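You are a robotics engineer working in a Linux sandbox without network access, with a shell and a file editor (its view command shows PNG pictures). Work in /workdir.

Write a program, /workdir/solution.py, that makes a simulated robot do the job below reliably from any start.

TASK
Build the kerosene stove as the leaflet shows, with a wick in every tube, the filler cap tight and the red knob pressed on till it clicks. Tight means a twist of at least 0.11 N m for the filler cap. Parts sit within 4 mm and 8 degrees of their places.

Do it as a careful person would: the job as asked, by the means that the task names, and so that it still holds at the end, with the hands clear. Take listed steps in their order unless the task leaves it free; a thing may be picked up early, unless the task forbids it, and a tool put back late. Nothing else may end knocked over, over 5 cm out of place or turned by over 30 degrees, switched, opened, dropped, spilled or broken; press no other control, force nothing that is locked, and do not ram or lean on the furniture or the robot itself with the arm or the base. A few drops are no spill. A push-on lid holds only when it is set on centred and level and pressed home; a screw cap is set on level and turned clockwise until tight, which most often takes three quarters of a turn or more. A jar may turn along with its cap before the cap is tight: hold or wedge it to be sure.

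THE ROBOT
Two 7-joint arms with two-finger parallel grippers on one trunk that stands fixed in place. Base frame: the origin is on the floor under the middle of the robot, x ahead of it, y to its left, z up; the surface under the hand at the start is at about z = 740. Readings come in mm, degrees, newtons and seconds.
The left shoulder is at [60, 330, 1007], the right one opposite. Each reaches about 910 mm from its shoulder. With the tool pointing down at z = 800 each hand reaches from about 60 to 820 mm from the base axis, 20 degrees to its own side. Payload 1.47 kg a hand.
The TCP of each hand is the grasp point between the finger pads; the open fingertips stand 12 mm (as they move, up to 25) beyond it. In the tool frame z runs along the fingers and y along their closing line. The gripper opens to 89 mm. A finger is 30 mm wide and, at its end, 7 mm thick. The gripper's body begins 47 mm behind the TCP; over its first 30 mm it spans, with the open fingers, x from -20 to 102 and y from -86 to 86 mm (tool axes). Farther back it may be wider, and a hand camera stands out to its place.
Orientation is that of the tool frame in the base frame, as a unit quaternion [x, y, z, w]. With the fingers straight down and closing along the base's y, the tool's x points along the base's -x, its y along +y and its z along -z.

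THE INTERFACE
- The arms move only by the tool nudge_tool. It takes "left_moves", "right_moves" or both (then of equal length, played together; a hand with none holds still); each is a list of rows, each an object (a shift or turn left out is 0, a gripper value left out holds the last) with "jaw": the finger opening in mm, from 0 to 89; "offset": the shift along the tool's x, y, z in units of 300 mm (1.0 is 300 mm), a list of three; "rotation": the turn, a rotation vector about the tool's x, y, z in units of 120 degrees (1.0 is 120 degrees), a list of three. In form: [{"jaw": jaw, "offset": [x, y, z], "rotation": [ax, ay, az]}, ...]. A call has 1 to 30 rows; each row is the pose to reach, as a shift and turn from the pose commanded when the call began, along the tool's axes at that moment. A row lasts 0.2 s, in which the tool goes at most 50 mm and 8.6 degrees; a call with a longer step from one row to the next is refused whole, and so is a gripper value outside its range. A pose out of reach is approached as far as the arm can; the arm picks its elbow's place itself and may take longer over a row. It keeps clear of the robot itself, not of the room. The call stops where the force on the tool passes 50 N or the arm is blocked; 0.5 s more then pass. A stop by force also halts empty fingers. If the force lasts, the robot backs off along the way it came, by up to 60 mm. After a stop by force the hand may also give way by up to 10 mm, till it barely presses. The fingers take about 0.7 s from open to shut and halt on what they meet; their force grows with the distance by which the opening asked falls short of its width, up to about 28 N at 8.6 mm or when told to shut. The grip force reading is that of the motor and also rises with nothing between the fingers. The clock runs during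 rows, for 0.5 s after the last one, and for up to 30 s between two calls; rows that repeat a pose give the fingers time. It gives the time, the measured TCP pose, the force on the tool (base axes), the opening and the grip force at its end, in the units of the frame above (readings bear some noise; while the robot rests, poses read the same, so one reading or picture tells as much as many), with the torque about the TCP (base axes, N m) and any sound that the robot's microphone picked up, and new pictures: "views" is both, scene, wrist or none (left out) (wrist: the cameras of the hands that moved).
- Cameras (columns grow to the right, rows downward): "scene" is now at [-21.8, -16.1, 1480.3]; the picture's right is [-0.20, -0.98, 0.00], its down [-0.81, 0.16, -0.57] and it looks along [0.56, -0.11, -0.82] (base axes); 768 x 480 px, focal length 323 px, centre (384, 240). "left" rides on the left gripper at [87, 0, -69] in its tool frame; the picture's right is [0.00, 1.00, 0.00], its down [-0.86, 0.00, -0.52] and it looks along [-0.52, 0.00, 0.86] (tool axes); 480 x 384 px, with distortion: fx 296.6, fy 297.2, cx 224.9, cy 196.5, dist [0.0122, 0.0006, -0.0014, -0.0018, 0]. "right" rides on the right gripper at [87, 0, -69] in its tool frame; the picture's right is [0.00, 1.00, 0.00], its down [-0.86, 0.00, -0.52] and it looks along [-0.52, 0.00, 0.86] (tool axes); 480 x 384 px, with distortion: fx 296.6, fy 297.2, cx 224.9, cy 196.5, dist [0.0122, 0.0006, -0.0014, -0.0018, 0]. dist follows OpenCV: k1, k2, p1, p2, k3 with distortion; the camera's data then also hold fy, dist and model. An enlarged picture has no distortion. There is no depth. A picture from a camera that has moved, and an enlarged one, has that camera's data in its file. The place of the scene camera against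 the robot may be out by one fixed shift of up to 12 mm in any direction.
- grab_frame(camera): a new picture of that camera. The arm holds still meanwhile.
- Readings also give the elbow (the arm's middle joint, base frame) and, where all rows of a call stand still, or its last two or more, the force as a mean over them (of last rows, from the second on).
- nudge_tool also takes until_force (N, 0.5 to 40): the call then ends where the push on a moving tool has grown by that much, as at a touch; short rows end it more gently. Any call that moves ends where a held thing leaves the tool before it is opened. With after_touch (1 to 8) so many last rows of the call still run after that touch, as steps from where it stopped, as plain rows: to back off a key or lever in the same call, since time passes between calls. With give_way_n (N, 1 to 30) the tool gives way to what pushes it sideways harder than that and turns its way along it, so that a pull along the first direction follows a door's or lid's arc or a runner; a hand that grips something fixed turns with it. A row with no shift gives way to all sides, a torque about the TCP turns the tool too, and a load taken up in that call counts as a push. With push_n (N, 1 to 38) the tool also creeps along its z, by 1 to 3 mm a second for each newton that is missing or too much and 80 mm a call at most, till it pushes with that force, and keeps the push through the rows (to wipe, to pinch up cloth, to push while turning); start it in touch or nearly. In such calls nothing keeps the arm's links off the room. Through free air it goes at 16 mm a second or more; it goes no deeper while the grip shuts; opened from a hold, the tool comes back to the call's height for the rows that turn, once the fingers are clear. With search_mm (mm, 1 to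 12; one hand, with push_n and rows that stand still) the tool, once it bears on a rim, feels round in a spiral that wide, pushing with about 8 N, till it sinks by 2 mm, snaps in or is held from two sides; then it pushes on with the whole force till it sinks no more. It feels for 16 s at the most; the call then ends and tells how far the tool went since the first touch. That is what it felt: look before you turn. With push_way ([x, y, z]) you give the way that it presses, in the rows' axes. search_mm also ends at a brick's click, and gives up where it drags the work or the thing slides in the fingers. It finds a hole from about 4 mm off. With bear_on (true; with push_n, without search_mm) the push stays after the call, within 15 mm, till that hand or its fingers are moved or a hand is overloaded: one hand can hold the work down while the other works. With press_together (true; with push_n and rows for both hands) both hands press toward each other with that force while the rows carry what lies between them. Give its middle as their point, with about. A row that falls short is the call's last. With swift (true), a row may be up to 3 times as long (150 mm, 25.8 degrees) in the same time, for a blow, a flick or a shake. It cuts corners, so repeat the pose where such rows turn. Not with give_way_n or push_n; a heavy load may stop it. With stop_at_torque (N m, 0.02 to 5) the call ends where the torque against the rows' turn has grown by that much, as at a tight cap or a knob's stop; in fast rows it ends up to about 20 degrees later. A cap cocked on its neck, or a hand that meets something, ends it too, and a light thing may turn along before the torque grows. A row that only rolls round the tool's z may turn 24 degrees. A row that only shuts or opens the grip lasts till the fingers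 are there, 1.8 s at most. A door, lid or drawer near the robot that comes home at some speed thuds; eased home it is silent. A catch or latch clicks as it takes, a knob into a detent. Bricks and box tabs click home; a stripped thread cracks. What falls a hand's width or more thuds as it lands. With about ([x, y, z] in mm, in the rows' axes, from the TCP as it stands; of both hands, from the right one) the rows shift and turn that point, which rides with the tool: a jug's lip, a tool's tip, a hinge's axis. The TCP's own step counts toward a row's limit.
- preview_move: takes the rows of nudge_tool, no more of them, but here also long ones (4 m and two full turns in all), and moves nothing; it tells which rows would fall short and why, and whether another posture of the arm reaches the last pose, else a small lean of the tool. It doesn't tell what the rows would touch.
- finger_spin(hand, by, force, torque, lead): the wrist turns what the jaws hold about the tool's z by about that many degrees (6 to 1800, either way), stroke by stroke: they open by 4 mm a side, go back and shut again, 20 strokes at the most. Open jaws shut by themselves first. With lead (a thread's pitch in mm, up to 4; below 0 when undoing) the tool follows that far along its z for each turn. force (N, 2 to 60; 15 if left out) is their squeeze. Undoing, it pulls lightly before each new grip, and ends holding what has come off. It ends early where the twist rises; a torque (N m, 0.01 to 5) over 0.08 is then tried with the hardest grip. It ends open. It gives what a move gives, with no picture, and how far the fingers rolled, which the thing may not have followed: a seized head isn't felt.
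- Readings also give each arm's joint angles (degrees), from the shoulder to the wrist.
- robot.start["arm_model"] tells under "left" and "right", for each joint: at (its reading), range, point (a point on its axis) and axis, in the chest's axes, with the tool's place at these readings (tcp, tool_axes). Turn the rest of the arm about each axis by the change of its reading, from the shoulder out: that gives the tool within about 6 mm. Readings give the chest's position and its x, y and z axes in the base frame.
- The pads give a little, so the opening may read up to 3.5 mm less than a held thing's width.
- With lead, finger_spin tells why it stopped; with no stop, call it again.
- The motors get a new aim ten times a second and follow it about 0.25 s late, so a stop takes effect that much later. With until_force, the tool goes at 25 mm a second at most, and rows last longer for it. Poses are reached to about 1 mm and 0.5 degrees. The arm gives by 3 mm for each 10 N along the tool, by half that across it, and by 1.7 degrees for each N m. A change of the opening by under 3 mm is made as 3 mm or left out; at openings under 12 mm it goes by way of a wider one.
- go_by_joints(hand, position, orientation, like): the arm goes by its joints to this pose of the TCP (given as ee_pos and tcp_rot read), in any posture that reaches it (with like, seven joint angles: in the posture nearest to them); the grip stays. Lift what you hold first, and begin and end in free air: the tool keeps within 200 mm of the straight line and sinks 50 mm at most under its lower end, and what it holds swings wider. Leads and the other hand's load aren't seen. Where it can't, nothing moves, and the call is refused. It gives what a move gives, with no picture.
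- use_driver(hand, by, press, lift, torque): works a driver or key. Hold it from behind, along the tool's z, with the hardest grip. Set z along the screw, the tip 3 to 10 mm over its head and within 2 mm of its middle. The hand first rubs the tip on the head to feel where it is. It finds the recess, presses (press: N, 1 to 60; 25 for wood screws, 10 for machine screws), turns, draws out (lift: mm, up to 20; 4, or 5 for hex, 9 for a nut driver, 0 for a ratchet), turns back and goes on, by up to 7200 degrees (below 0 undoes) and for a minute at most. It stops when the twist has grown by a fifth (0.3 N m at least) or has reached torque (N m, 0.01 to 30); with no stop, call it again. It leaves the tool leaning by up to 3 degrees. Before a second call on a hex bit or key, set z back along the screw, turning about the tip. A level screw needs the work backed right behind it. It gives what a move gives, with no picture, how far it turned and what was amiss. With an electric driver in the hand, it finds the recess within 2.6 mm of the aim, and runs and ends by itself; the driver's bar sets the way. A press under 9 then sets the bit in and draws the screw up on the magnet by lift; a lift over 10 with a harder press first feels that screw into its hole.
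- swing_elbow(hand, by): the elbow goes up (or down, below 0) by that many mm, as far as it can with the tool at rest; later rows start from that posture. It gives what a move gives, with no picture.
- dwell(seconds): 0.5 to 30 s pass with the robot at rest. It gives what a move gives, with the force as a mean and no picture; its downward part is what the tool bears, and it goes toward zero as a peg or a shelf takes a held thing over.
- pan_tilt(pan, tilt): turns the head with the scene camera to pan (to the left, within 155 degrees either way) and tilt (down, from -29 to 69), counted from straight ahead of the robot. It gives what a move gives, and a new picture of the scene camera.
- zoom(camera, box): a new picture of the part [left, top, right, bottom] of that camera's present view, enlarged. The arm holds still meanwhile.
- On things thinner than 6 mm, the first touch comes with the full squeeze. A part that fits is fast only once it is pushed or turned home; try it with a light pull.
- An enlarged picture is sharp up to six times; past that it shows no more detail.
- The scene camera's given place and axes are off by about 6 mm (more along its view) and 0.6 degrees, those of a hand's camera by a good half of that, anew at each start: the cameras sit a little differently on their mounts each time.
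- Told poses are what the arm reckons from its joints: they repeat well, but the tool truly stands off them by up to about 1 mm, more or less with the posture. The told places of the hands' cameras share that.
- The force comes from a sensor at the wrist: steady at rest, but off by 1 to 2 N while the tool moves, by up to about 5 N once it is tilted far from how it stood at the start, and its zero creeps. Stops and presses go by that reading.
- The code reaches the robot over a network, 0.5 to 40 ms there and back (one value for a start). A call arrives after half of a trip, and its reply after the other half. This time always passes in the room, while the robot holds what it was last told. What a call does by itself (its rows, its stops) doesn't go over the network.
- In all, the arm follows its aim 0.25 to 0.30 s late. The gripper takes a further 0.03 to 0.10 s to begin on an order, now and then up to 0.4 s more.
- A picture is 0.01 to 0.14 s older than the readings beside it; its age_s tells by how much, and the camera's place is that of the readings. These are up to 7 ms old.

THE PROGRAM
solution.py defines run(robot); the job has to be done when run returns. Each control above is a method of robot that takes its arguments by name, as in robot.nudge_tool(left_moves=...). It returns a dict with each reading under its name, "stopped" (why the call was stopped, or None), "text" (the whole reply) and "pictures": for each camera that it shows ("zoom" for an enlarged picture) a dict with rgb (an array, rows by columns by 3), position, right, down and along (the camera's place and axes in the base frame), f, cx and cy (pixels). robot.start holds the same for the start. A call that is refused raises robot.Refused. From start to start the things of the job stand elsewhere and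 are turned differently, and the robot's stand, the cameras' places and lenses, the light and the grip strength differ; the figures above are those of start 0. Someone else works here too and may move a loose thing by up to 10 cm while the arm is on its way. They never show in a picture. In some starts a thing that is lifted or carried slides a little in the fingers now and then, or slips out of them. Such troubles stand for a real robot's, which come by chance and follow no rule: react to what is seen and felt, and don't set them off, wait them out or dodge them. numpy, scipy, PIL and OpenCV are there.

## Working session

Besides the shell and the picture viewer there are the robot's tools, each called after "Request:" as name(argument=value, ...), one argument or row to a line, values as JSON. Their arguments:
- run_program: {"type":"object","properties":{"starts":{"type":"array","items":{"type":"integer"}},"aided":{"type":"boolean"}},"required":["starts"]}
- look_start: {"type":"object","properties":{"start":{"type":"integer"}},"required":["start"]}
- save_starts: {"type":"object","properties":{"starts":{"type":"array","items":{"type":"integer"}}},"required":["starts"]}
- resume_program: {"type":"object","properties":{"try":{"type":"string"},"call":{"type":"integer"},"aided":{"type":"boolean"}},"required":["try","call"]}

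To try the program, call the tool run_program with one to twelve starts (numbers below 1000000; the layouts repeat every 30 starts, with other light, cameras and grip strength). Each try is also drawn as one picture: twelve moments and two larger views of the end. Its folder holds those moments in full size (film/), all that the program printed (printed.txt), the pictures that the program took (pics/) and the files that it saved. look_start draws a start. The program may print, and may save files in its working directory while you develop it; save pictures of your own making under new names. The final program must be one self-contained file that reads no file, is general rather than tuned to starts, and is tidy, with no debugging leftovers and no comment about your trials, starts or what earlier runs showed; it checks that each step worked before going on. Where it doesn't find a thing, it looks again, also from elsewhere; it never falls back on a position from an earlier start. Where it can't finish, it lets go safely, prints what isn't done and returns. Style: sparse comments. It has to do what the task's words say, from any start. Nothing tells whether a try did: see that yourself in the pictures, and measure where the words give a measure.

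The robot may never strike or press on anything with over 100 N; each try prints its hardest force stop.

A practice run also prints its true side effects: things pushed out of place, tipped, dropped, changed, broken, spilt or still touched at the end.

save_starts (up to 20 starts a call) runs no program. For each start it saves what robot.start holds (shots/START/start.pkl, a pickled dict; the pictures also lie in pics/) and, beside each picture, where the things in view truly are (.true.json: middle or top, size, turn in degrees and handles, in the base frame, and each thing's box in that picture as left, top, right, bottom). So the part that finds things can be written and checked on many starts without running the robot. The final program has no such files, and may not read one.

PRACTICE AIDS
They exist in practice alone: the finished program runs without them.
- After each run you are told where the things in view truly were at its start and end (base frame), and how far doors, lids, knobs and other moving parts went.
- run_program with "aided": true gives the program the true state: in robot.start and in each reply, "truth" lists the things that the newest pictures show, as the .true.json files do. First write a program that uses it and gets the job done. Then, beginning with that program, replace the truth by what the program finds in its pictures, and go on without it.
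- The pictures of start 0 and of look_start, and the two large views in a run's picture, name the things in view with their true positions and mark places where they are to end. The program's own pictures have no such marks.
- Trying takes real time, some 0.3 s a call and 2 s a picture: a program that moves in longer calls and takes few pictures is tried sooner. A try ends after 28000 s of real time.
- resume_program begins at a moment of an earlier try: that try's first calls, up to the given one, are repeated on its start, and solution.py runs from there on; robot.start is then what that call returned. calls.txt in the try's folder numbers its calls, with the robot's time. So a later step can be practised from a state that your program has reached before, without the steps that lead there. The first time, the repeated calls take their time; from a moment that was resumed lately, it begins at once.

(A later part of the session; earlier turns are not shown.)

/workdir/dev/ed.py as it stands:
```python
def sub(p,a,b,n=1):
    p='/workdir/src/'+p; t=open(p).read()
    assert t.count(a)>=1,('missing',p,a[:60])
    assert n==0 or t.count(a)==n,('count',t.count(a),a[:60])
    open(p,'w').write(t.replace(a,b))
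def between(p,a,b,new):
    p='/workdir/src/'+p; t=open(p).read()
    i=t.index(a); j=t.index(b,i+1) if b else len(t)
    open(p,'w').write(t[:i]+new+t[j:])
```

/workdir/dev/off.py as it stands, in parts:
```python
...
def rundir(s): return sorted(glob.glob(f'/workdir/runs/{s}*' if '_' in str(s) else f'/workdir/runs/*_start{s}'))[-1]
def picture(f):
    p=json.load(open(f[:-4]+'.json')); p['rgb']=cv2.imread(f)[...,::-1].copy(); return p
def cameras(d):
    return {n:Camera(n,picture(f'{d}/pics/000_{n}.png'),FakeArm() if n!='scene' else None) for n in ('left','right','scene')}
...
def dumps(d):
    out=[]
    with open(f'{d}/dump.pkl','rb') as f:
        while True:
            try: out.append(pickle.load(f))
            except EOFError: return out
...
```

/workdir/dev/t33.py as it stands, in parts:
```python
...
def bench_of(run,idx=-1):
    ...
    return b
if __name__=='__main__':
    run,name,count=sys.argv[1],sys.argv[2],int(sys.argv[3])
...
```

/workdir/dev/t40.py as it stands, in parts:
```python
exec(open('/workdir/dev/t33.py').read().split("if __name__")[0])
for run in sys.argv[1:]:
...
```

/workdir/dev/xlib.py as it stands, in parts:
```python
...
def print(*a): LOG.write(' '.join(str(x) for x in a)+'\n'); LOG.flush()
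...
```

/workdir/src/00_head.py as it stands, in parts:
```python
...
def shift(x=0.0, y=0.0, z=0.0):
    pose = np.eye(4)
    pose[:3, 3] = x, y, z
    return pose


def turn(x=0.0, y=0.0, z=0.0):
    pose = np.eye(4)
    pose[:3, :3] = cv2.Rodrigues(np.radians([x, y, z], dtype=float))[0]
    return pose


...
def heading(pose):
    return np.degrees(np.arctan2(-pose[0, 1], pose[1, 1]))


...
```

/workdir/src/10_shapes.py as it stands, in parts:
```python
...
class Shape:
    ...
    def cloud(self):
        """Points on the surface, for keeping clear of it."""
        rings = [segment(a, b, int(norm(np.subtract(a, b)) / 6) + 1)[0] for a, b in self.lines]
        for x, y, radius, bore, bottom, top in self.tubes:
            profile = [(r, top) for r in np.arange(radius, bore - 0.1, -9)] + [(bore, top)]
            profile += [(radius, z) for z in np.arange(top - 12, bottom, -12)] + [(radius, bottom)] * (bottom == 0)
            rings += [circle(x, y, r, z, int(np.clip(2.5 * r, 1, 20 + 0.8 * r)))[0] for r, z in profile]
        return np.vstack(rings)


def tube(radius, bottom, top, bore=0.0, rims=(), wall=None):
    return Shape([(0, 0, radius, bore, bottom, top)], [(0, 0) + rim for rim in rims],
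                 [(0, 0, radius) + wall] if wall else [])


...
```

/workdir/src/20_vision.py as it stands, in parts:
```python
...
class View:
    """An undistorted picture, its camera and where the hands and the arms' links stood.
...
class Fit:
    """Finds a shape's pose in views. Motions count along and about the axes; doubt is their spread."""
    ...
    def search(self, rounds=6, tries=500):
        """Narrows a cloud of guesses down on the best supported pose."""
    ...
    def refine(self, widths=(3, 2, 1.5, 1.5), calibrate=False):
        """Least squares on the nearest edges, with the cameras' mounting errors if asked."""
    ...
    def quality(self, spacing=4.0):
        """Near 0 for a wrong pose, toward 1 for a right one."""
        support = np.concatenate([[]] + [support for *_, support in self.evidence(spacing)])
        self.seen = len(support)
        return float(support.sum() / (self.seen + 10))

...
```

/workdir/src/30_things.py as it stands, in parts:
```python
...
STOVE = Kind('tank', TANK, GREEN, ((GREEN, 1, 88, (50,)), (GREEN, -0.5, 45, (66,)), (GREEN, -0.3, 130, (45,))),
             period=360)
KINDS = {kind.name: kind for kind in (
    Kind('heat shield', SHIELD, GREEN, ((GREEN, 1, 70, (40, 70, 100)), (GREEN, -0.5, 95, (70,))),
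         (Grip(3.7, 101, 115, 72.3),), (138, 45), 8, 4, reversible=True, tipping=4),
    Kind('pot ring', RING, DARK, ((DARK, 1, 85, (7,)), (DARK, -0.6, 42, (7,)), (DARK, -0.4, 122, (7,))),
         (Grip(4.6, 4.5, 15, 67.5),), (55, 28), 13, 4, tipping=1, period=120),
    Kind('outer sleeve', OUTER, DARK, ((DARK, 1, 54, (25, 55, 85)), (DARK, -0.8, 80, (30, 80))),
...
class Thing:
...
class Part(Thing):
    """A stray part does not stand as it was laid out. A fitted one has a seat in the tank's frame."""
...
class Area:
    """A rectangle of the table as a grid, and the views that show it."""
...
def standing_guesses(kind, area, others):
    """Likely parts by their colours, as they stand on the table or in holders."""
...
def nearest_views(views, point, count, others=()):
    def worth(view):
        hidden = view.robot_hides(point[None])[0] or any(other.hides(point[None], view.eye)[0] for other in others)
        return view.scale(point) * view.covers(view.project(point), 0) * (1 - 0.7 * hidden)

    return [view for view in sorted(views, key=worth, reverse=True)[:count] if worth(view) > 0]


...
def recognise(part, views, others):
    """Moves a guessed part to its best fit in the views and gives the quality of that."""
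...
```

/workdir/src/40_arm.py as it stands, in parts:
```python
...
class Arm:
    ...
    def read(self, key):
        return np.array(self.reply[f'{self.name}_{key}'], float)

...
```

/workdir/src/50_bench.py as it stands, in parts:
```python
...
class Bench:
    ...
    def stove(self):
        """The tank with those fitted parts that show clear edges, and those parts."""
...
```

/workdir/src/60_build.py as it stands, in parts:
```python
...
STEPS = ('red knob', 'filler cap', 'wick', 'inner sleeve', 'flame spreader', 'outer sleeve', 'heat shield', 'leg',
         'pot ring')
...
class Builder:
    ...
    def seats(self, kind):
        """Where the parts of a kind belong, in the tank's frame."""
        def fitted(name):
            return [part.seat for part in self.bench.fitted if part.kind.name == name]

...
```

View /workdir/runs/044_start246/film.png

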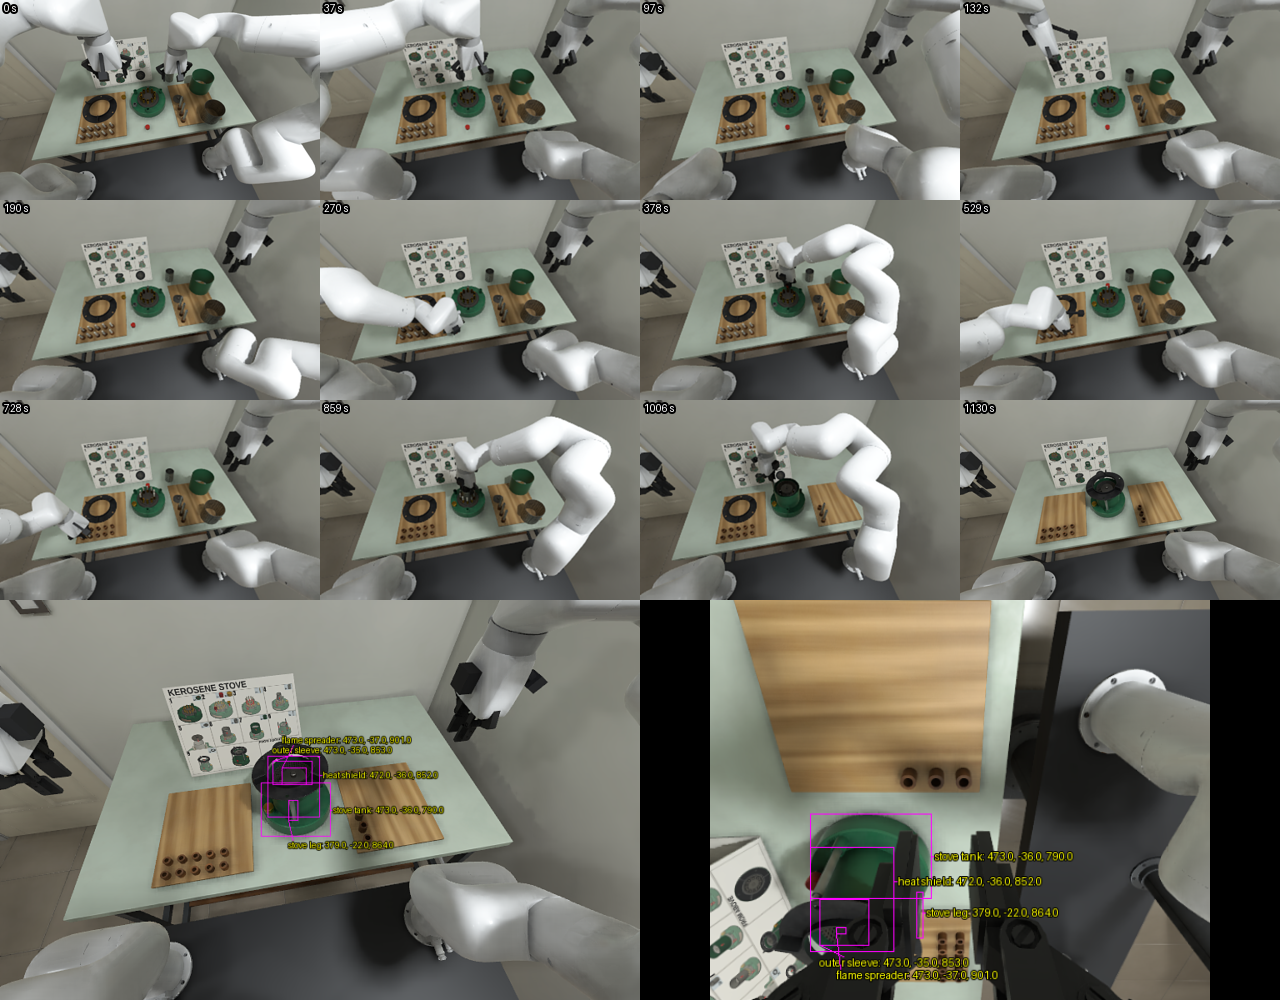

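```bash
cd /workdir && python3 - <<'EOF'
import cv2,numpy as np
d='runs/044_start246/'
a=[cv2.imread(d+f) for f in ('fit154_held.jpg','fit157_held.jpg')]
z=[cv2.imread(d+f'pics/{n}_zoom.png') for n in (780,783)]
z=np.hstack([cv2.resize(((i/255)**.7*255).astype(np.uint8),None,fx=384/i.shape[0],fy=384/i.shape[0]) for i in z])
W=max(i.shape[1] for i in a+[z])
cv2.imwrite('view/a.jpg',np.vstack([np.pad(i,((0,0),(0,W-i.shape[1]),(0,0))) for i in a+[z]]))
EOF
for d in runs/04[0124]_* runs/03[78]_*; do [ -f $d/log.txt ] && echo -n "${d:5} " && awk '/==== pot ring go 0/,0' $d/log.txt | python3 -c "
import sys,re
L=sys.stdin.read().split('\n'); o=[]; prev=None
for i,l in enumerate(L):
    m=re.search(r' l(\d+) F .* w (\S+) q',l)
    if m: 
        if float(m[2])<9 and float(m[2])!=prev: o.append('w'+m[2]+'/l'+m[1])
        prev=float(m[2])
    m=re.search(r'held q .* d \[(.*?)\] .* lean (\S+)',l)
    if m: o.append('H'+m[2])
    if 'TROUBLE' in l: o.append('T')
print(' '.join(o)[:150])"; done
```

```text
040_start202 
041_start202 w4.0/l0 w4.4/l0 H1.7 H0.9 H0.7
041_start210 w4.4/l0 H2.4 H0.5 H0.5 H0.1
041_start211 w5.0/l0 H1.9 H0.7 H0.4
041_start212 w5.1/l0 H1.9 H0.2 H0.4
041_start213 w4.4/l0 H2.2 H0.2 H0.1
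041_start214 w4.0/l0 w4.4/l0 H2.7 H0.4 H0.2 H0.1
041_start215 w4.7/l0 w5.3/l0 H1.1 H0.3
041_start216 w4.8/l0 w5.3/l0 H2.0 H0.1 H0.1
041_start217 w5.1/l0 H2.2 H0.2 H0.2
041_start219 w4.4/l22 H0.6 H0.2 H0.0
042_start218 w5.2/l0 H2.4 H0.5 H0.3 H0.8 H0.4
042_start219 w4.4/l22 H10.6 H0.0 H0.0 H0.2
042_start220 w4.0/l0 w4.4/l0 H2.5 H0.4 H0.0
042_start221 T w4.9/l0 w5.2/l0 H1.3 H0.2
042_start222 w4.9/l0 w5.2/l0 H1.3 H0.2
042_start223 w5.2/l0 H1.9 H0.1 H0.4
042_start224 w4.8/l0 w5.2/l0 H1.7 H0.3
042_start225 w5.2/l0 H1.4 H0.4 H0.3
042_start226 w4.8/l0 H1.7 H0.5 H0.7
042_start249 w4.4/l22 H1.9 H0.3 H0.4
044_start237 w4.3/l1 w4.8/l0 H2.5 H0.2 H0.2
044_start238 w4.8/l0 w5.2/l1 H1.9 H0.2
044_start239 w4.8/l0 w5.2/l0 H2.2 H0.1 H0.1
044_start240 w4.4/l0 H1.6 H0.1 H0.1
044_start241 w5.3/l0 H2.3 H0.3
044_start242 w5.2/l0 H1.9 H0.4 H0.4
044_start243 w4.3/l0 H3.4 H0.4 H0.5 w4.7/l3
044_start244 w4.3/l0 H1.3 H0.2
044_start245 w5.1/l0 H1.5 H0.2
044_start246 w5.3/l0 w6.0/l0 H14.0 w6.8/l14 H16.9 w0.0/l24 T
037_start190 w4.4/l0 H2.2 H0.3 H0.2 w4.8/l2
037_start191 w5.2/l0 H1.5 H0.1
037_start192 w4.8/l0 w5.3/l0 H1.5 H0.4
037_start193 w4.8/l0 w5.2/l1 H1.9 H0.3 H0.3
037_start194 w4.8/l0 H2.5 H0.2 H0.1
037_start195 w4.7/l0 w5.0/l0 H1.2 H0.1 H0.2
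037_start196 w4.4/l0 w4.8/l0 H1.4 H0.2
037_start197 w4.6/l0 H2.4 H0.1
037_start198 w5.3/l0 H1.3 H0.2 H0.6 H0.1
037_start199 T w4.9/l0 w5.3/l0 H1.5 H0.2
038_start200 w5.3/l0 H2.3 H0.3 H0.1
038_start201 w4.5/l0 H2.0 H0.2 H0.2
038_start202 
038_start203 w4.8/l0 H2.2 H0.3 H0.4
038_start204 w4.4/l0 H1.5 H0.3
038_start205 w4.5/l0 H2.4 H0.1 H0.1
038_start206 w4.8/l0 w5.1/l0 H1.2 H0.2 H0.2
038_start207 w4.8/l0 w5.2/l0 H1.6 H0.1
038_start208 w5.3/l0 H2.2 H0.1 H0.1
038_start209 w4.8/l0 w5.3/l0 w0.0/l0 T w4.8/l0 w0.0/l0 T T w4.8/l0 w5.3/l1 H2.1 H0.4 H0.5
```

View /workdir/view/a.jpg

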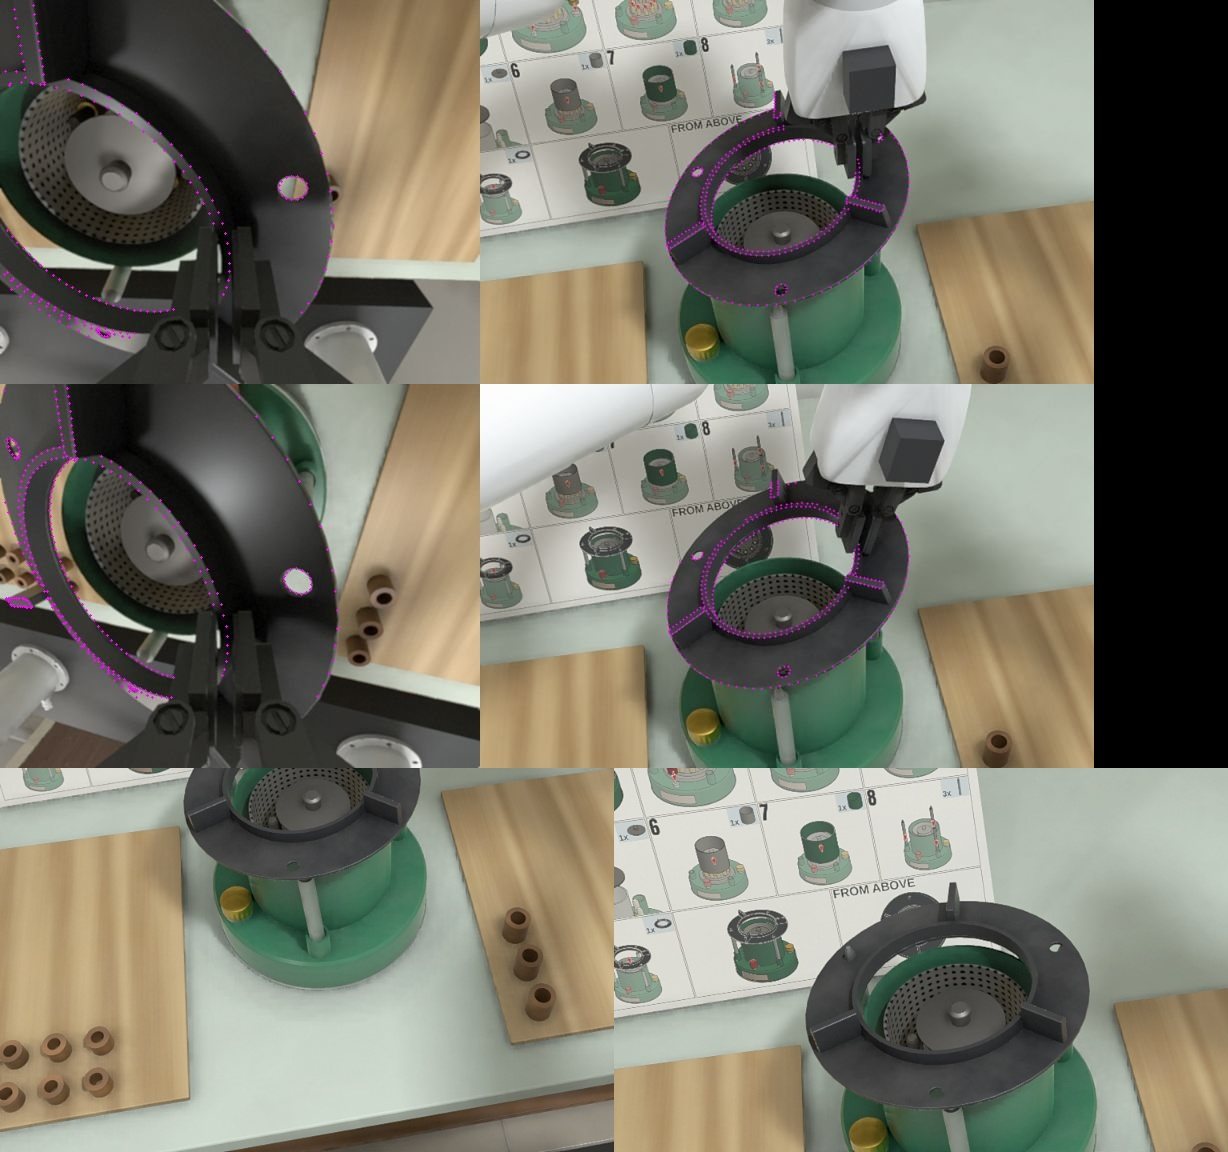

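```bash
cd /workdir && cat dev/p_drop2.py; echo ------; cat dev/p_drop.py | head -40; echo -----; for d in runs/0[234][0-9]_*; do [ -f $d/log.txt ] && grep -q "def run" $d/solution.py && [ $(grep -c "^def run" $d/solution.py) = 1 ] && grep -B1 "TROUBLE.*slipped" $d/log.txt | python3 -c "
import sys,re
L=sys.stdin.read().split('\n')
for a,b in zip(L,L[1:]):
    if 'slipped' in b:
        m=re.search(r'(play\d+) t \S+ (\w) (\[.*?\]).*?(row \d+)?( \(|$)',a); r=re.search(r'row \d+',a)
        print('$d'[5:],b[12:-27],m and m[1],m and m[3],r and r[0])"; done
```

```text
_dice = [None]
_play = Arm.play
_dropped = {}
_bench = []
_init = Bench.__init__
def _init2(self, robot):
    _init(self, robot); _bench.append(self)
Bench.__init__ = _init2
CHANCE = {'wick': (0.4, 45, 135), 'leg': (0.8, 100, 170)}
def _faulty(self, poses, jaw=None, **options):
    part = self.load
    if _dice[0] is None:
        _dice[0] = np.random.default_rng(int(self.robot.start['pictures']['scene']['rgb'].sum()) % 100000)
    if part is not None and part.kind.name in CHANCE and not options and jaw is None and len(poses) > 3:
        chance, lo, hi = CHANCE[part.kind.name]
        if id(part) not in _dropped:
            _dropped[id(part)] = [part, _dice[0].uniform(lo, hi) if _dice[0].random() < chance and not part.stray else -1]
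        near = [i for i, p in enumerate(poses) if norm((p @ self.hold)[:2, 3] - _bench[0].tank.pose[:2, 3]) < _dropped[id(part)][1]]
        if near:
            k = near[0]; _dropped[id(part)][1] = -2
            _play(self, poses[:max(k - 3, 0)])
            rows = self.rows(poses[max(k - 3, 0):k + 2]); width = self.width
            for r in rows[min(2, len(rows) - 1):]: r['jaw'] = max(width + 5, 12)
            self.reply = self.robot.nudge_tool(**{f'{self.name}_moves': rows}); self.aim = self.pose
            log('#### dropped', part.kind.name, (self.pose @ self.hold)[:3, 3], 'tank', _bench[0].tank.pose[:2, 3])
            if self.jaws(0) > 1.5: log('#### still held')
            raise Trouble('still held after the drop')
    return _play(self, poses, jaw, **options)
Arm.play = _faulty

def _build(self):
    for arm in self.bench.arms:
        arm.move(arm.within_reach(shift(z=max(0, 1130 - arm.aim[2, 3])) @ arm.aim))
        arm.untwist()
    self.persist(self.bench.get_bearings)
    for kind in (KINDS[name] for name in STEPS if name not in ('inner sleeve', 'flame spreader', 'pot ring')):
        try:
            while self.free_seats(kind):
                self.persist(functools.partial(self.mount, kind), kind)
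        except Hopeless as h:
            log('#### hopeless', kind.name, h); print('HOPELESS', kind.name, h); self.get_clear(False)
Builder.build = _build
------


_dice = [None]
_play = Arm.play
_dropped = {}
CHANCE = {'wick': 0.25, 'leg': 0.35, 'red knob': 0.3, 'filler cap': 0.3}
def _faulty(self, poses, jaw=None, **options):
    part = self.load
    if _dice[0] is None:
        _dice[0] = np.random.default_rng(int(self.robot.start['pictures']['scene']['rgb'].sum()) % 100000)
    if part is not None and not options and jaw is None and len(poses) > 3 and not np.allclose(poses[0], poses[-1], atol=0.5):
        if id(part) not in _dropped:
            _dropped[id(part)] = [part, _dice[0].integers(2, 18) if _dice[0].random() < CHANCE.get(part.kind.name, 0.4) and sum(p.kind is part.kind and n == -2 for p, n in _dropped.values()) < min(part.kind.count, 3) else -1]
        k = _dropped[id(part)][1]
        if k >= len(poses):
            _dropped[id(part)][1] -= len(poses)
        elif k >= 0:
            _dropped[id(part)][1] = -2
            rows = self.rows(poses[:k + 2]); width = self.width
            for r in rows[max(k - 1, 0):]: r['jaw'] = max(width + 5, 12)
            self.reply = self.robot.nudge_tool(**{f'{self.name}_moves': rows}); self.aim = self.pose
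            log('#### dropped', part.kind.name, (self.pose @ self.hold)[:3, 3])
            if self.jaws(0) > 1.5: log('#### still held')
            raise Trouble('still held after the drop')
    return _play(self, poses, jaw, **options)
Arm.play = _faulty
-----
021_start85 flame spreader play18 [461.8, -189.7, 934.4] row 5
022_start114 heat shield play5 [730.8, -411.2, 916.0] row 5
022_start129 filler cap play16 [656.1, 16.8, 898.3] row 7
023_start128 pot ring play29 [608.7, 236.2, 997.0] row 13
023_start130 wick play19 [416.3, 101.7, 916.7] row 11
023_start130 wick play30 [372.5, 89.3, 956.5] row 18
023_start132 heat shield play5 [715.1, -384.0, 922.9] row 5
024_start134 red knob play3 [387.7, 235.2, 874.7] None
024_start134 wick play3 [285.1, 281.6, 852.5] None
024_start134 wick play3 [283.2, 319.1, 851.7] None
024_start134 wick play3 [275.3, 281.4, 920.2] None
024_start134 heat shield play3 [504.6, -265.6, 1059.8] None
024_start134 leg play3 [341.2, -128.4, 1068.1] None
024_start135 red knob play3 [317.3, 359.1, 878.4] None
024_start135 filler cap play3 [222.7, 162.5, 893.4] None
024_start135 wick play3 [302.8, 276.7, 939.0] None
024_start135 wick play3 [378.0, 192.5, 918.6] None
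024_start135 wick play3 [290.9, 374.9, 849.2] None
024_start135 leg play3 [284.8, -38.1, 1067.1] None
024_start136 red knob play3 [782.6, -19.8, 818.0] None
024_start136 filler cap play3 [436.5, -189.3, 808.6] None
024_start136 wick play3 [471.5, 247.1, 910.5] None
024_start136 leg play3 [544.7, -206.0, 967.2] None
024_start137 filler cap play3 [536.9, 572.3, 892.9] None
024_start137 wick play3 [385.9, 309.4, 850.1] None
024_start137 wick play3 [394.8, 329.3, 935.9] None
024_start137 wick play3 [420.6, 432.8, 950.3] None
024_start137 inner sleeve play3 [745.4, -131.2, 964.6] None
024_start137 heat shield play3 [637.7, -245.0, 922.3] None
024_start137 leg play3 [523.3, -82.5, 967.1] None
024_start138 leg play3 [341.0, -130.2, 951.2] None
024_start138 leg play3 [294.9, -129.2, 1067.4] None
024_start138 leg play3 [321.6, -76.5, 970.0] None
024_start139 red knob play3 [411.6, 7.4, 898.6] None
024_start139 wick play3 [395.1, 245.1, 893.3] None
024_start139 wick play3 [444.2, 302.1, 936.1] None
024_start139 wick play3 [395.7, 325.4, 849.8] None
024_start139 inner sleeve play3 [689.8, -99.2, 985.2] None
024_start139 outer sleeve play3 [432.6, -398.0, 1039.2] None
024_start139 leg play3 [491.0, -180.6, 967.7] None
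024_start139 pot ring play3 [651.7, 341.7, 847.8] None
025_start140 wick play3 [387.3, 115.9, 936.0] None
025_start140 wick play3 [417.5, 72.8, 941.2] None
025_start140 wick play3 [425.1, 77.0, 940.6] None
025_start140 wick play3 [407.9, 152.0, 916.3] None
025_start140 leg play3 [431.4, -21.7, 1067.6] None
025_start140 leg play3 [384.2, -47.4, 1066.2] None
025_start140 leg play3 [405.5, -9.0, 1068.5] None
025_start141 wick play3 [441.1, 37.4, 936.1] None
025_start141 wick play3 [459.0, 11.6, 916.2] None
025_start141 leg play3 [450.4, -154.9, 1066.8] None
025_start141 leg play3 [486.3, -114.1, 1067.0] None
025_start141 leg play3 [487.4, -111.0, 1069.4] None
025_start141 leg play3 [496.5, -101.0, 1070.2] None
025_start141 leg play3 [416.3, -160.4, 1067.5] None
025_start141 leg play3 [456.6, -121.9, 1067.3] None
025_start141 leg play3 [356.3, -96.6, 1067.3] None
025_start143 wick play3 [501.5, 174.0, 935.2] None
025_start143 wick play3 [489.1, 148.1, 939.2] None
025_start143 wick play3 [462.2, 157.7, 939.1] None
025_start143 wick play3 [493.5, 164.3, 916.0] None
025_start143 wick play3 [491.8, 165.8, 915.9] None
026_start170 wick play24 [319.7, 247.7, 918.4] row 15
026_start170 pot ring play30 [509.4, 409.3, 928.5] row 6
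026_start170 pot ring play22 [481.4, -64.6, 1031.4] row 22
026_start170 pot ring play28 [620.3, -0.4, 996.0] row 11
026_start170 pot ring play5 [557.0, -2.3, 857.6] row 5
028_start152 flame spreader play5 [526.3, -144.1, 831.0] row 5
028_start159 flame spreader play24 [709.8, -218.0, 963.7] row 7
028_start159 leg play5 [525.6, 88.1, 916.6] row 5
030_start157 pot ring play30 [554.3, 283.6, 1002.9] row 20
030_start157 pot ring play5 [592.1, 336.0, 823.0] row 5
030_start162 pot ring play5 [673.2, 416.7, 821.3] row 5
031_start165 wick play30 [283.2, 320.3, 959.0] row 14
032_start165 wick play5 [286.9, 416.1, 852.0] row 5
032_start187 inner sleeve play9 [560.5, -139.6, 929.6] None
032_start188 wick play30 [424.9, 171.3, 956.1] row 20
033_start184 wick  play22 [508.2, 63.2, 915.1] row 15
033_start184 wick  play5 [436.8, 316.3, 849.5] row 5
038_start204 wick  play30 [432.7, 31.2, 956.1] row 20
038_start209 pot ring  play27 [473.2, 303.4, 976.5] row 8
038_start209 pot ring  play5 [474.8, 303.0, 823.5] row 5
042_start219 wick  play22 [673.6, 126.5, 918.0] row 16
044_start246 pot ring  play16 [454.6, -87.4, 1007.0] row 5
```

```bash
cd /workdir && sed -n 260,418p src/30_things.py | grep -v '#DEV'
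```

```text
            found = sum(self.paint(paint, TABLE + 5 + z) for z in heights) / len(heights)
            found = cv2.GaussianBlur(found, (0, 0), (1 + 0.03 * radius) / self.step)
            score = score + weight * self.gather(found, circle(0, 0, radius, 0, 12 + 2 * radius)[0])
        return score

    def outlined(self, grain, points, tangents):
        """At each place, how well the edges follow an outline."""
        tx, ty = tangents[:, 0], tangents[:, 1]
        return self.gather(grain[..., 0], points, tx * tx - ty * ty) - self.gather(grain[..., 1], points, 2 * tx * ty)

    def peaks(self, score, apart):
        score = score.copy()
        while score.max() > 0.1:
            cell = np.unravel_index(score.argmax(), score.shape)
            yield float(score[cell]), cell
            score[norm(self.xy - self.xy[cell]) < apart] = 0


def standing_guesses(kind, area, others):
    """Likely parts by their colours, as they stand on the table or in holders."""
    score = area.likeness(kind.marks)
    for other in others:
        if not kind.tumbles or other.kind is STOVE:
            score[norm(area.xy - other.middle[:2]) < other.kind.radius + 0.6 * kind.radius] = 0
    floor = BOARD if kind.holder else TABLE + 5 * (kind.tipping > 0)
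    for likeness, cell in area.peaks(score, 8 + kind.radius):
        yield likeness, Part(kind, shift(*area.xy[cell], floor), in_holder=kind.holder is not None)


def stray_guesses(kind, area, floors, known):
    """Likely parts by their outline from above, standing or lying on any of the floors."""
    radius, half = kind.radius, kind.height / 2
    rim, level = max(row[2:] for row in kind.shape.rims)
    ways = {level: [(kind.rest(), *circle(0, 0, rim, 0, 48))]}
    if kind.may_lie:
        sides = [segment((-half, y, 0), (half, y, 0), 30) for y in (-radius, radius)]
        ends = [segment((x, -radius, 0), (x, radius, 0), int(30 * radius / half)) for x in (-half, half)]
        beyond = [(points + (half + 12) * np.sign(points[:, :1]) * [1, 0, 0], tangents[:, [1, 0, 2]])
                  for points, tangents in (segment((-15, y, 0), (15, y, 0), 8) for y in (-radius, radius))]
        lines = [np.vstack(rows) for rows in zip(*sides, *ends, *beyond)]
        ways[radius] = [(kind.rest(90, angle), *(carry(turn(z=angle), rows) for rows in lines))
                        for angle in np.arange(0, 180, min(15, 220 / half))]
    best, poses = np.zeros(area.xy.shape[:2], np.float32), []
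    which = np.zeros(best.shape, int)
    for level, rests in ways.items():
        for floor, grain in zip(floors, area.grains(floors + level, known)):
            grain = cv2.GaussianBlur(grain, (0, 0), (0.5 + 0.06 * radius) / area.step)
            tint = (0.3 + area.paint(kind.paint, floor + level)) * area.novelty(floor + level)
            for rest, points, tangents in rests:
                score = area.outlined(grain, points, tangents) * area.gather(tint, 0.6 * points)
                which[score > best], best = len(poses), np.maximum(best, score)
                poses.append(shift(z=floor) @ rest)
    return [(likeness, Part(kind, shift(*area.xy[cell]) @ poses[which[cell]], stray=True))
            for likeness, cell in itertools.islice(area.peaks(best, 5 + 0.6 * kind.span), 40)]


def best_turn(shape, pose, views, others, period):
    """The pose turned about its own axis, and shifted a little, to where the pictures support it best."""
    changes = np.array([[x, y, 0, 0, 0, 0] for x in range(-9, 10, 3) for y in range(-9, 10, 3)], float)
    options = []
    for angle in range(0, period, 4):
        fit = Fit(shape, pose @ turn(z=angle), pose, [0] * 6, views, others)
        support = sum((o.support(changes, 3.5 * o.scale) for o in fit.outlines(6.0)), np.zeros(len(changes)))
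        fit.change = changes[support.argmax()]
        options.append((support.max(), fit.pose))
    return max(options, key=lambda option: option[0])[1]


def nearest_views(views, point, count, others=()):
    def worth(view):
        hidden = view.robot_hides(point[None])[0] or any(other.hides(point[None], view.eye)[0] for other in others)
        return view.scale(point) * view.covers(view.project(point), 0) * (1 - 0.7 * hidden)

    return [view for view in sorted(views, key=worth, reverse=True)[:count] if worth(view) > 0]


def telltale_support(kind, fit):
    """Above 0 where the telltale shows, below 0 where it should and does not."""
    if kind.telltale is None:
        return 0.0
    sign = Fit(kind.telltale, fit.pose, fit.axes, [0] * 6, fit.views, fit.others)
    sign.slips = fit.slips
    return sign.quality(2.5) - 0.3 * sign.seen / (sign.seen + 10)


def recognise(part, views, others):
    """Moves a guessed part to its best fit in the views and gives the quality of that."""
    kind, poses = part.kind, [part.pose]
    others = [other for other in others if norm(other.pose[:2, 3] - part.middle[:2]) < 260]
    views = nearest_views(views, part.middle, 5, others)
    if kind.period:
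        poses = [best_turn(kind.shape, part.pose, views[:2], others, kind.period)]
    elif kind.tumbles:
        poses += [shift(*part.middle) @ turn(z=angle) @ turn(y=tip) @ shift(z=-kind.height / 2)
                  for tip, angle in [(0, 0), (180, 0)] + [(90, angle) for angle in range(0, 360, 30)]]
    elif kind.telltale and not part.in_holder:
        poses.append(part.pose @ kind.flip)
    aside, tipping = 2.5 + 0.05 * kind.radius, part.tipping
    upward = 4 + 0.05 * kind.span * part.stray if tipping > 0.5 else 1
    doubt = [aside, aside, upward, tipping, tipping, 2 * bool(kind.period)]
    shape = kind.shape + kind.holder if part.in_holder else kind.shape
    fits = [Fit(shape, pose, pose @ shift(z=kind.height / 2), doubt, views, others).search().refine() for pose in poses]
    worths = [fit.quality() + 0.5 * telltale_support(kind, fit) for fit in fits]
    fit = fits[np.argmax(worths)]
    part.pose = fit.pose @ kind.flip if kind.reversible and lean(fit.pose) > 90 else fit.pose
    if part.in_holder:
        bare = Fit(kind.shape, fit.pose, fit.axes, [0] * 6, views, others + [Thing(kind.holder, fit.pose)])
        bare.slips = fit.slips
        return min(fit.quality(), bare.quality() + 0.1)
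    return min(fit.quality(), fit.weaker_side() + 0.13) if kind.slender else fit.quality()


def close_fit(part, views, others):
    """The exact pose of a known part; resting flat where the pictures allow that."""
    kind, tipping, spin = part.kind, 0.6 * part.tipping, 1.5 * bool(part.kind.period)
    shape = kind.shape + kind.holder if part.in_holder else kind.shape
    others = [other for other in others
              if other.shape is not kind.holder or norm(other.pose[:2, 3] - part.middle[:2]) > 15]
    doubt = [2.5, 2.5, 0.3 if part.in_holder else 2, tipping, tipping, spin]
    fit = Fit(shape, part.pose, part.axes, doubt, views, others).search().align().refine()
    flat = Part(kind, Part(kind, fit.pose).flat())
    miss = inverse(flat.pose) @ fit.pose
    if norm(turn_of(miss)) < 0.7 * part.tipping and norm(miss[:3, 3]) < 6:
        doubt = [1.5, 1.5, 0.2, 0.1, 0.1, 2 if 45 < lean(flat.pose) < 135 else spin]
        level = Fit(shape, flat.pose, shift(*flat.middle), doubt, views, others).search(3).align().refine()
        return level if level.quality() > fit.quality() - 0.1 else fit
    return fit


def detect(count, guesses, views, others):
    """The best fitting of the guessed parts that take up no room of the others."""
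    tried, found = [], []
    for likeness, part in itertools.islice((guess for guess in guesses if not guess[1].clashes(others)), count + 14):
        if len(found) == count and min(worth for worth, _, other in tried if other in found) > likeness + 0.7:
            break
        quality = recognise(part, views, others)
        tried.append((quality + likeness, quality, part))
        found = []
        for worth, quality, part in sorted(tried, key=lambda row: -row[0]):
            likely = quality > 0.42 or quality > 0.3 and worth > 0.8
            if likely and len(found) < count and not part.clashes(others + found):
                found.append(part)
    return found


def find_leaflet(views, tank):
    """The leaflet stands behind the work, facing the robot."""
    fits = []
    for x, y in itertools.product(range(140, 400, 80), range(-360, 460, 80)):
        pose = shift(tank[0] + x, tank[1] + y, TABLE)
        fits.append(Fit(LEAFLET, pose, pose, [30, 30, 0, 0, 0, 6], views[:1]).search(7, 300))
    fits = sorted(fits, key=Fit.quality)[-3:]
    fits = [Fit(LEAFLET, fit.pose, fit.pose, [6, 6, 1, 0, 0.5, 1.5], views).search(5) for fit in fits]
    best = max(fits, key=Fit.quality)
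    return [Leaflet(LEAFLET_BULK, best.pose)] if best.quality() > 0.25 else []
```

```bash
cd /workdir && cat dev/off.py | head -70; grep -n "def quality" -A14 src/20_vision.py; grep -n "def search" -A32 src/20_vision.py
```

```text
import sys,glob,time,json,os; sys.path.insert(0,'/workdir/dev')
from sv import *
OFFLINE=True
for f in sorted(glob.glob('/workdir/src/[0-9]*.py')): exec(compile(open(f).read(),f,'exec'))
class FakeArm:
    pose=np.eye(4)
def rundir(s): return sorted(glob.glob(f'/workdir/runs/{s}*' if '_' in str(s) else f'/workdir/runs/*_start{s}'))[-1]
def picture(f):
    p=json.load(open(f[:-4]+'.json')); p['rgb']=cv2.imread(f)[...,::-1].copy(); return p
def cameras(d):
    return {n:Camera(n,picture(f'{d}/pics/000_{n}.png'),FakeArm() if n!='scene' else None) for n in ('left','right','scene')}
def draw(fit,v,z=2,pad=20,size=None):
    o=Outline(v,fit.shape,fit.pose,fit.axes,fit.others,3,fit.slips.get(v,np.zeros(2)))
    if not o.count: return np.zeros((10,10,3),np.uint8)
    lo=np.maximum(o.pixels.min(0)-pad,0).astype(int); hi=np.minimum(o.pixels.max(0)+pad,v.size).astype(int)
    if size: z=size/max(hi-lo)
    im=cv2.resize(((v.rgb[lo[1]:hi[1],lo[0]:hi[0]]/255)**.75*255).astype(np.uint8),None,fx=z,fy=z,interpolation=cv2.INTER_CUBIC)
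    for q in o.pixels: cv2.circle(im,tuple(np.round((q-lo+.5)*z-.5).astype(int).tolist()),1 if z>2.5 else 0,(255,0,255),-1)
    return im
def dumps(d):
    out=[]
    with open(f'{d}/dump.pkl','rb') as f:
        while True:
            try: out.append(pickle.load(f))
            except EOFError: return out
def things_of(rows):
    shapes={'leaflet':LEAFLET_BULK}
    out=[Part(KINDS[n],p) if n in KINDS else Thing(shapes.get(n,WICK_HOLDER),p) for n,p,s in rows]
    for t,r in zip(out,rows): t.seat=r[2]; t.name=r[0]
    return out
def notes(s,tag='bench'):
    """list of (bench, views) as noted in a run"""
    d=rundir(s); D=dumps(d); files=sorted(glob.glob(f'{d}/pics/*_zoom.png'),key=lambda f:int(os.path.basename(f).split('_')[0])); meta={m[0]:m for t,m in D if t=='view'}
    files=files[len(files)-len(meta):]
    for t,n in D:
        if t!=tag: continue
        cams=cameras(d)
        for k,c in cams.items(): c.error,c.white=n['cameras'][k]
        b=Bench.__new__(Bench); b.cameras=cams; b.arms=[]; b.boards=n['boards']; b.tank=Part(STOVE,n['tank'])
        b.loose,b.fitted,b.fixtures=(things_of(n[g]) for g in ('loose','fitted','fixtures'))
        vs=[]
        for i in n['views']:
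            v=View(picture(files[i-1]),cams[meta[i][1]],*meta[i][2:4]); v.number=i; vs.append(v)
        yield b,vs
def crop(v,point,r,size=150):
    c=v.project(point); h=int(r*v.scale(point))
    return cv2.resize(cv2.getRectSubPix(((v.rgb/255)**.75*255).astype(np.uint8),(2*h,2*h),tuple(map(float,c))),(size,size),interpolation=cv2.INTER_AREA if 2*h>size else cv2.INTER_CUBIC)
def label(im,t):
    im=np.ascontiguousarray(im); cv2.putText(im,str(t),(2,11),0,.4,(255,255,0),1); return im
def _views(d,D):
    files=sorted(glob.glob(f'{d}/pics/*_zoom.png'),key=lambda f:int(os.path.basename(f).split('_')[0])); meta={m[0]:m for t,m in D if t=='view'}
    files=files[len(files)-len(meta):]
    cams=cameras(d)
    n=next(n for t,n in D if t=='bench')
    for k,c in cams.items(): c.white=n['cameras'][k][1]
    def view(i,pose,play):
        v=View(picture(files[i-1]),cams[meta[i][1]],*meta[i][2:4]); v.number=i; v.told=pose; v.play=play; return v
    return view
def thing(n,p): return (Leaflet if n=='LEAFLET_BULK' else Thing)(globals()[n],p)
def fits(s,want=lambda r:True,tag='fit'):
    """records of fits in a run, with views and others rebuilt"""
    d=rundir(s); D=dumps(d); view=_views(d,D)
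    for t,r in D:
        if t==tag and want(r):
            r=dict(r,run=d.split('start')[1]); r['views']=[view(*v) for v in r['views']]; r['others']=[thing(*o) for o in r['others'] if o[0]]
            yield r
def asfit(r,pose=None):
    return Fit(globals()[r['shape']],r['pose'] if pose is None else pose,r['axes'],r['doubt'],r['views'],r['others'])
305:    def quality(self, spacing=4.0):
306-        """Near 0 for a wrong pose, toward 1 for a right one."""
307-        support = np.concatenate([[]] + [support for *_, support in self.evidence(spacing)])
308-        self.seen = len(support)
309-        return float(support.sum() / (self.seen + 10))
310-
311-    def weaker_side(self):
312-        """The quality on the worse side of the axis; low for a rod that is fitted to some single edge."""
313-        total = seen = 0
314-        for view, pixels, support in self.evidence():
315-            foot, top = view.project(carry(self.pose, np.outer([0, 50], UP)))
316-            left = (pixels - foot) @ ((top - foot)[::-1] * [1, -1]) > 0
317-            total += len(support) * min((support[side].sum() + 1) / (side.sum() + 3) for side in (left, ~left))
318-            seen += len(support)
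319-        return float(total / (seen + 1))
234:    def search(self, rounds=6, tries=500):
235-        """Narrows a cloud of guesses down on the best supported pose."""
236-        dice = np.random.default_rng(0)
237-        cover = np.diag(self.doubt ** 2)
238-        for _ in range(rounds):
239-            outlines = self.outlines(6.0)
240-            if not outlines:
241-                break
242-            changes = dice.multivariate_normal(np.zeros(6), cover, tries, method='eigh')
243-            changes[0] = score = 0
244-            for outline in outlines:
245-                across = np.einsum('ni,nij->nj', outline.normals, outline.flow)
246-                stray = np.sqrt(np.mean((across @ cover * across).sum(1)))
247-                score = score + outline.support(changes, min(0.6 * stray, 12)) / np.sqrt(outline.count)
248-            score = score / sum(np.sqrt(outline.count) for outline in outlines)
249-            score -= 0.004 * (((self.change + changes) / self.doubt) ** 2).sum(1)
250-            best = changes[np.argsort(-score)[:tries // 25]]
251-            self.change = self.change + best[:5].mean(0)
252-            cover = 0.8 * np.cov(best.T) + 0.2 * cover
253-        return self
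254-
255-    def align(self):
256-        """Lets each view slip to where it fits best; refining then shares out what they differ by."""
257-        for view in self.views:
258-            axes = shift(*self.axes[:3, 3] - view.eye) @ view.pose
259-            single = Fit(self.shape, self.pose, axes, [1.5, 1.5, 0, 0, 0, 0], [view], self.others)
260-            self.slips[view] = single.search(4, 200).change[:2]
261-        return self
262-
263-    def refine(self, widths=(3, 2, 1.5, 1.5), calibrate=False):
264-        """Least squares on the nearest edges, with the cameras' mounting errors if asked."""
265-        cameras = list({view.camera.name: view.camera for view in self.views}.values()) if calibrate else []
266-        shared = 6 + 6 * len(cameras)
```

```bash
cd /workdir && python3 - <<'EOF'
import sys; sys.path.insert(0,'dev')
from ed import *
sub('10_shapes.py','''[(radius, bottom)] * (bottom == 0)''','''[(radius, 0)] * int(bottom == 0)''')
EOF
grep -n "\] \* (\|\] \* [a-z]" src/*.py | grep -v DEV | cut -c1-170
cat > dev/t41.py <<'EOF'
exec(open('/workdir/dev/t33.py').read().split("if __name__")[0])
run='044_start246'; d=rundir(run); D=dumps(d)
files=sorted(glob.glob(f'{d}/pics/*_zoom.png'),key=lambda f:int(os.path.basename(f).split('_')[0])); meta={m[0]:m for t,m in D if t=='view'}
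files=files[len(files)-len(meta):]
n=[n for t,n in D if t=='bench'][-1]; cams=cameras(d)
for k,c in cams.items(): c.error,c.white=n['cameras'][k]
vs=[View(picture(files[i-1]),cams[meta[i][1]],*meta[i][2:4]) for i in sorted(meta)[-6:]]
b=bench_of(run); b.loose=[]; b.fitted=[]
b.tank.pose=shift(472.8,-35.5,740)@turn(z=heading(b.tank.pose)-0.5)
B=Builder.__new__(Builder); B.bench=b
for name in STEPS[:-1]:
    for s in B.seats(KINDS[name]):
        p=Part(KINDS[name],b.tank.pose@s); p.seat=s; b.fitted.append(p)
shape,parts=b.stove(); others=[p for p in b.fitted if p not in parts]
lid=Thing(tube(125,165,215),b.tank.pose)
for off in [(0,0),(15,0),(0,15),(30,0),(0,40),(-60,30),(20,-20),(80,0)]:
    pose=shift(*off)@b.tank.pose; out=[]
    for p in b.fitted: p.pose=pose@p.seat
    for extra in ([],[Thing(lid.shape,pose)]):
        fit=Fit(shape,pose,pose,[3,3,0,0,0,1.5],nearest_views(vs,b.tank.middle,2),others+extra).search().refine()
        out.append('q %.2f n %d d %s'%(fit.quality(),fit.seen,(fit.pose-b.tank.pose)[:2,3]))
    print(off,out)
guesses = standing_guesses(replace(STOVE, shape=shape), Area(vs, (200, -550), (950, 550), 3), [])
for l,p in itertools.islice(guesses,3):
    q=recognise(p,vs,[]); print(l,q,p.pose[:3,3],heading(p.pose),heading(b.tank.pose))
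EOF
python3 dev/t41.py
```

```text
src/10_shapes.py:85:        return (ends[..., 2].min(1) - np.array(self.tubes)[:, 2] * norm(pose[2, :2])).min()
src/10_shapes.py:93:            profile += [(radius, z) for z in np.arange(top - 12, bottom, -12)] + [(radius, 0)] * int(bottom == 0)
src/20_vision.py:83:            rows += [self.traits[key]] * bool(thing.shape.tubes)
src/20_vision.py:154:    return (found[..., 0] * (ty * ty - tx * tx) - found[..., 1] * 2 * tx * ty) / (tx * tx + ty * ty + 1e-12)
src/20_vision.py:201:        line = self.pixels[:, None] + steps[:, None] * self.normals[:, None]
src/40_arm.py:53:        aside = flange - pose[:3, 2] * (flange @ pose[:3, 2])
src/40_arm.py:114:            poses += [last @ motion(np.r_[step[:3, 3], turn_of(step)] * (i + 1) / parts) for i in range(parts)]
src/40_arm.py:166:        stop = self.play(poses + [goals[-1]] * rest, jaw)
src/50_bench.py:58:        return [self.tank] * (self.tank is not None) + self.fitted + self.loose
src/50_bench.py:118:            ways = [[pose, raised(pose)]] + [[pose, raised(pose), raised(pose, 80)]] * sideways
src/60_build.py:29:    axis = pose[:3, 2] * np.sign(-pose[:3, 2] @ tool[:3, 2])
src/60_build.py:249:    starts = [(shift(z=-slid) @ taken, close) for slid in range(0, 21, 5)] + [(last, close), (last, wide)] * loose
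src/60_build.py:472:        lift = part.pose[:3, 2] * (kind.holder.cloud[:, 2].max() + 22) if part.in_holder else 45 * UPTraceback (most recent call last):
  File "/workdir/dev/t41.py", line 21, in <module>
    out.append('q %.2f n %d d %s'%(fit.quality(),fit.seen,(fit.pose-b.tank.pose)[:2,3]))
                                   ~~~~~~~~~~~^^
  File "/workdir/src/20_vision.py", line 307, in quality
    support = np.concatenate([[]] + [support for *_, support in self.evidence(spacing)])
                                                                ~~~~~~~~~~~~~^^^^^^^^^
  File "/workdir/src/20_vision.py", line 302, in evidence
    own = outline.view.edges_of(self.others).query(outline.traits, distance_upper_bound=3)[0] > 3
          ~~~~~~~~~~~~~~~~~~~~~^^^^^^^^^^^^^
  File "/workdir/src/20_vision.py", line 82, in edges_of
    self.traits[key] = Outline(self, thing.shape, thing.pose, thing.pose, (), 2.0, 0).traits
                       ~~~~~~~^^^^^^^^^^^^^^^^^^^^^^^^^^^^^^^^^^^^^^^^^^^^^^^^^^^^^^^
  File "/workdir/src/20_vision.py", line 163, in __init__
    points, tangents = shape.edges(carry(inverse(pose), eye), spacing / self.scale)
                       ~~~~~~~~~~~^^^^^^^^^^^^^^^^^^^^^^^^^^^^^^^^^^^^^^^^^^^^^^^^^
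  File "/workdir/src/10_shapes.py", line 52, in edges
    points, tangents = (np.vstack(rows) for rows in zip(*curves))
    ^^^^^^^^^^^^^^^^
ValueError: not enough values to unpack (expected 2, got 0)
```

```bash
cd /workdir && sed -i 's/lid=Thing(tube(125,165,215),b.tank.pose)/lid=Thing(tube(125,165,215,rims=[(125,215)]),b.tank.pose)/' dev/t41.py && python3 dev/t41.py
```

```text
(0, 0) ['q 0.41 n 699 d [-2.4  0.5]', 'q 0.64 n 188 d [-1.5  0.7]']
(15, 0) ['q 0.24 n 730 d [9.6 1.7]', 'q 0.46 n 245 d [6.6 0.3]']
(0, 15) ['q 0.45 n 606 d [-2.   2.4]', 'q 0.59 n 168 d [-1.5  3. ]']
(30, 0) ['q 0.14 n 785 d [25.3  3.3]', 'q 0.10 n 272 d [25.8  3.9]']
(0, 40) ['q 0.13 n 721 d [-5.9 39.5]', 'q 0.11 n 150 d [ 1.  37.8]']
(-60, 30) ['q 0.11 n 618 d [-58.2  27.8]', 'q 0.06 n 118 d [-60.1  31.6]']
(20, -20) ['q 0.09 n 723 d [ 15.3 -29.4]', 'q 0.12 n 245 d [ 19.2 -27.8]']
(80, 0) ['q 0.02 n 711 d [80.   0.1]', 'q 0.08 n 347 d [73.  -0.4]']
0.34496191143989563 0.07660027753577173 [530.2 -38.8 739.2] 153.7581512103596 -7.9435294027190855
0.24474219977855682 0.13400010623942205 [419.8 -41.1 740.3] 82.1965806176008 -7.9435294027190855
0.19161972403526306 0.07839165672493785 [698.   60.7 740.3] -7.784081864610575 -7.9435294027190855
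```

```bash
cd /workdir && cat runs/0[234][0-9]_*/printed.txt | grep "Trying again" | sort | uniq -c | sort -rn | head -50; grep -l "tank is not" runs/0[234][0-9]_*/printed.txt
```

```text
     35 Trying again: the wick slipped out of the fingers.
     34 Trying again: no hand can bring the wick to its place.
     19 Trying again: the leg slipped out of the fingers.
     16 Trying again: no hand can bring the leg to its place.
     14 Trying again: there is no free way for the right hand.
     14 Trying again: the fingers met something on the way to the wick.
     13 Trying again: the inner sleeve is not where it was.
     13 Trying again: out of reach.
     12 Trying again: the pot ring slipped out of the fingers.
     11 Trying again: it found no way there; nothing moved.
      8 Trying again: the wick is not where it was.
      8 Trying again: the heat shield cannot be set down as it is held.
      8 Trying again: the fingers met something on the way to the leg.
      7 Trying again: the leg does not go onto its seat.
      7 Trying again: no wick is to be seen.
      6 Trying again: there is no room to take the leg.
      6 Trying again: the red knob is not where it was.
      6 Trying again: the outer sleeve does not go onto its seat.
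      6 Trying again: the flame spreader is not where it was.
      5 Trying again: the pot ring is not where it was.
      5 Trying again: the heat shield slipped out of the fingers.
      4 Trying again: there is no place to put the leg aside.
      4 Trying again: the red knob slipped out of the fingers.
      4 Trying again: the filler cap slipped out of the fingers.
      4 Trying again: no filler cap is to be seen.
      3 Trying again: the wick does not line up.
      3 Trying again: the tank is not where it was.
      3 Trying again: the leg finds no ground.
      3 Trying again: the leg does not line up.
      3 Trying again: the inner sleeve slipped out of the fingers.
      3 Trying again: the flame spreader slipped out of the fingers.
      3 Trying again: the fingers met something on the way to the red knob.
      2 Trying again: there is no room to take the wick.
      2 Trying again: there is no place to put the wick aside.
      2 Trying again: the wick does not sit in its place.
      2 Trying again: the leg is not as it was taken.
      2 Trying again: the inner sleeve does not sit in its place.
      2 Trying again: the fingers missed the inner sleeve.
      2 Trying again: the fingers met something on the way to the filler cap.
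      2 Trying again: no leg is to be seen.
      2 Trying again: no hand can bring the pot ring to its place.
      1 Trying again: there is no place to put the outer sleeve aside.
      1 Trying again: there is no free way for the left hand.
      1 Trying again: the wick does not go onto its seat.
      1 Trying again: the right hand did not reach its place.
      1 Trying again: the red knob does not click.
      1 Trying again: the outer sleeve slipped out of the fingers.
      1 Trying again: the outer sleeve does not line up.
      1 Trying again: the leg is not where it was.
      1 Trying again: the leg does not sit in its place.
runs/023_start133/printed.txt
runs/026_start170/printed.txt
runs/029_start189/printed.txt
```

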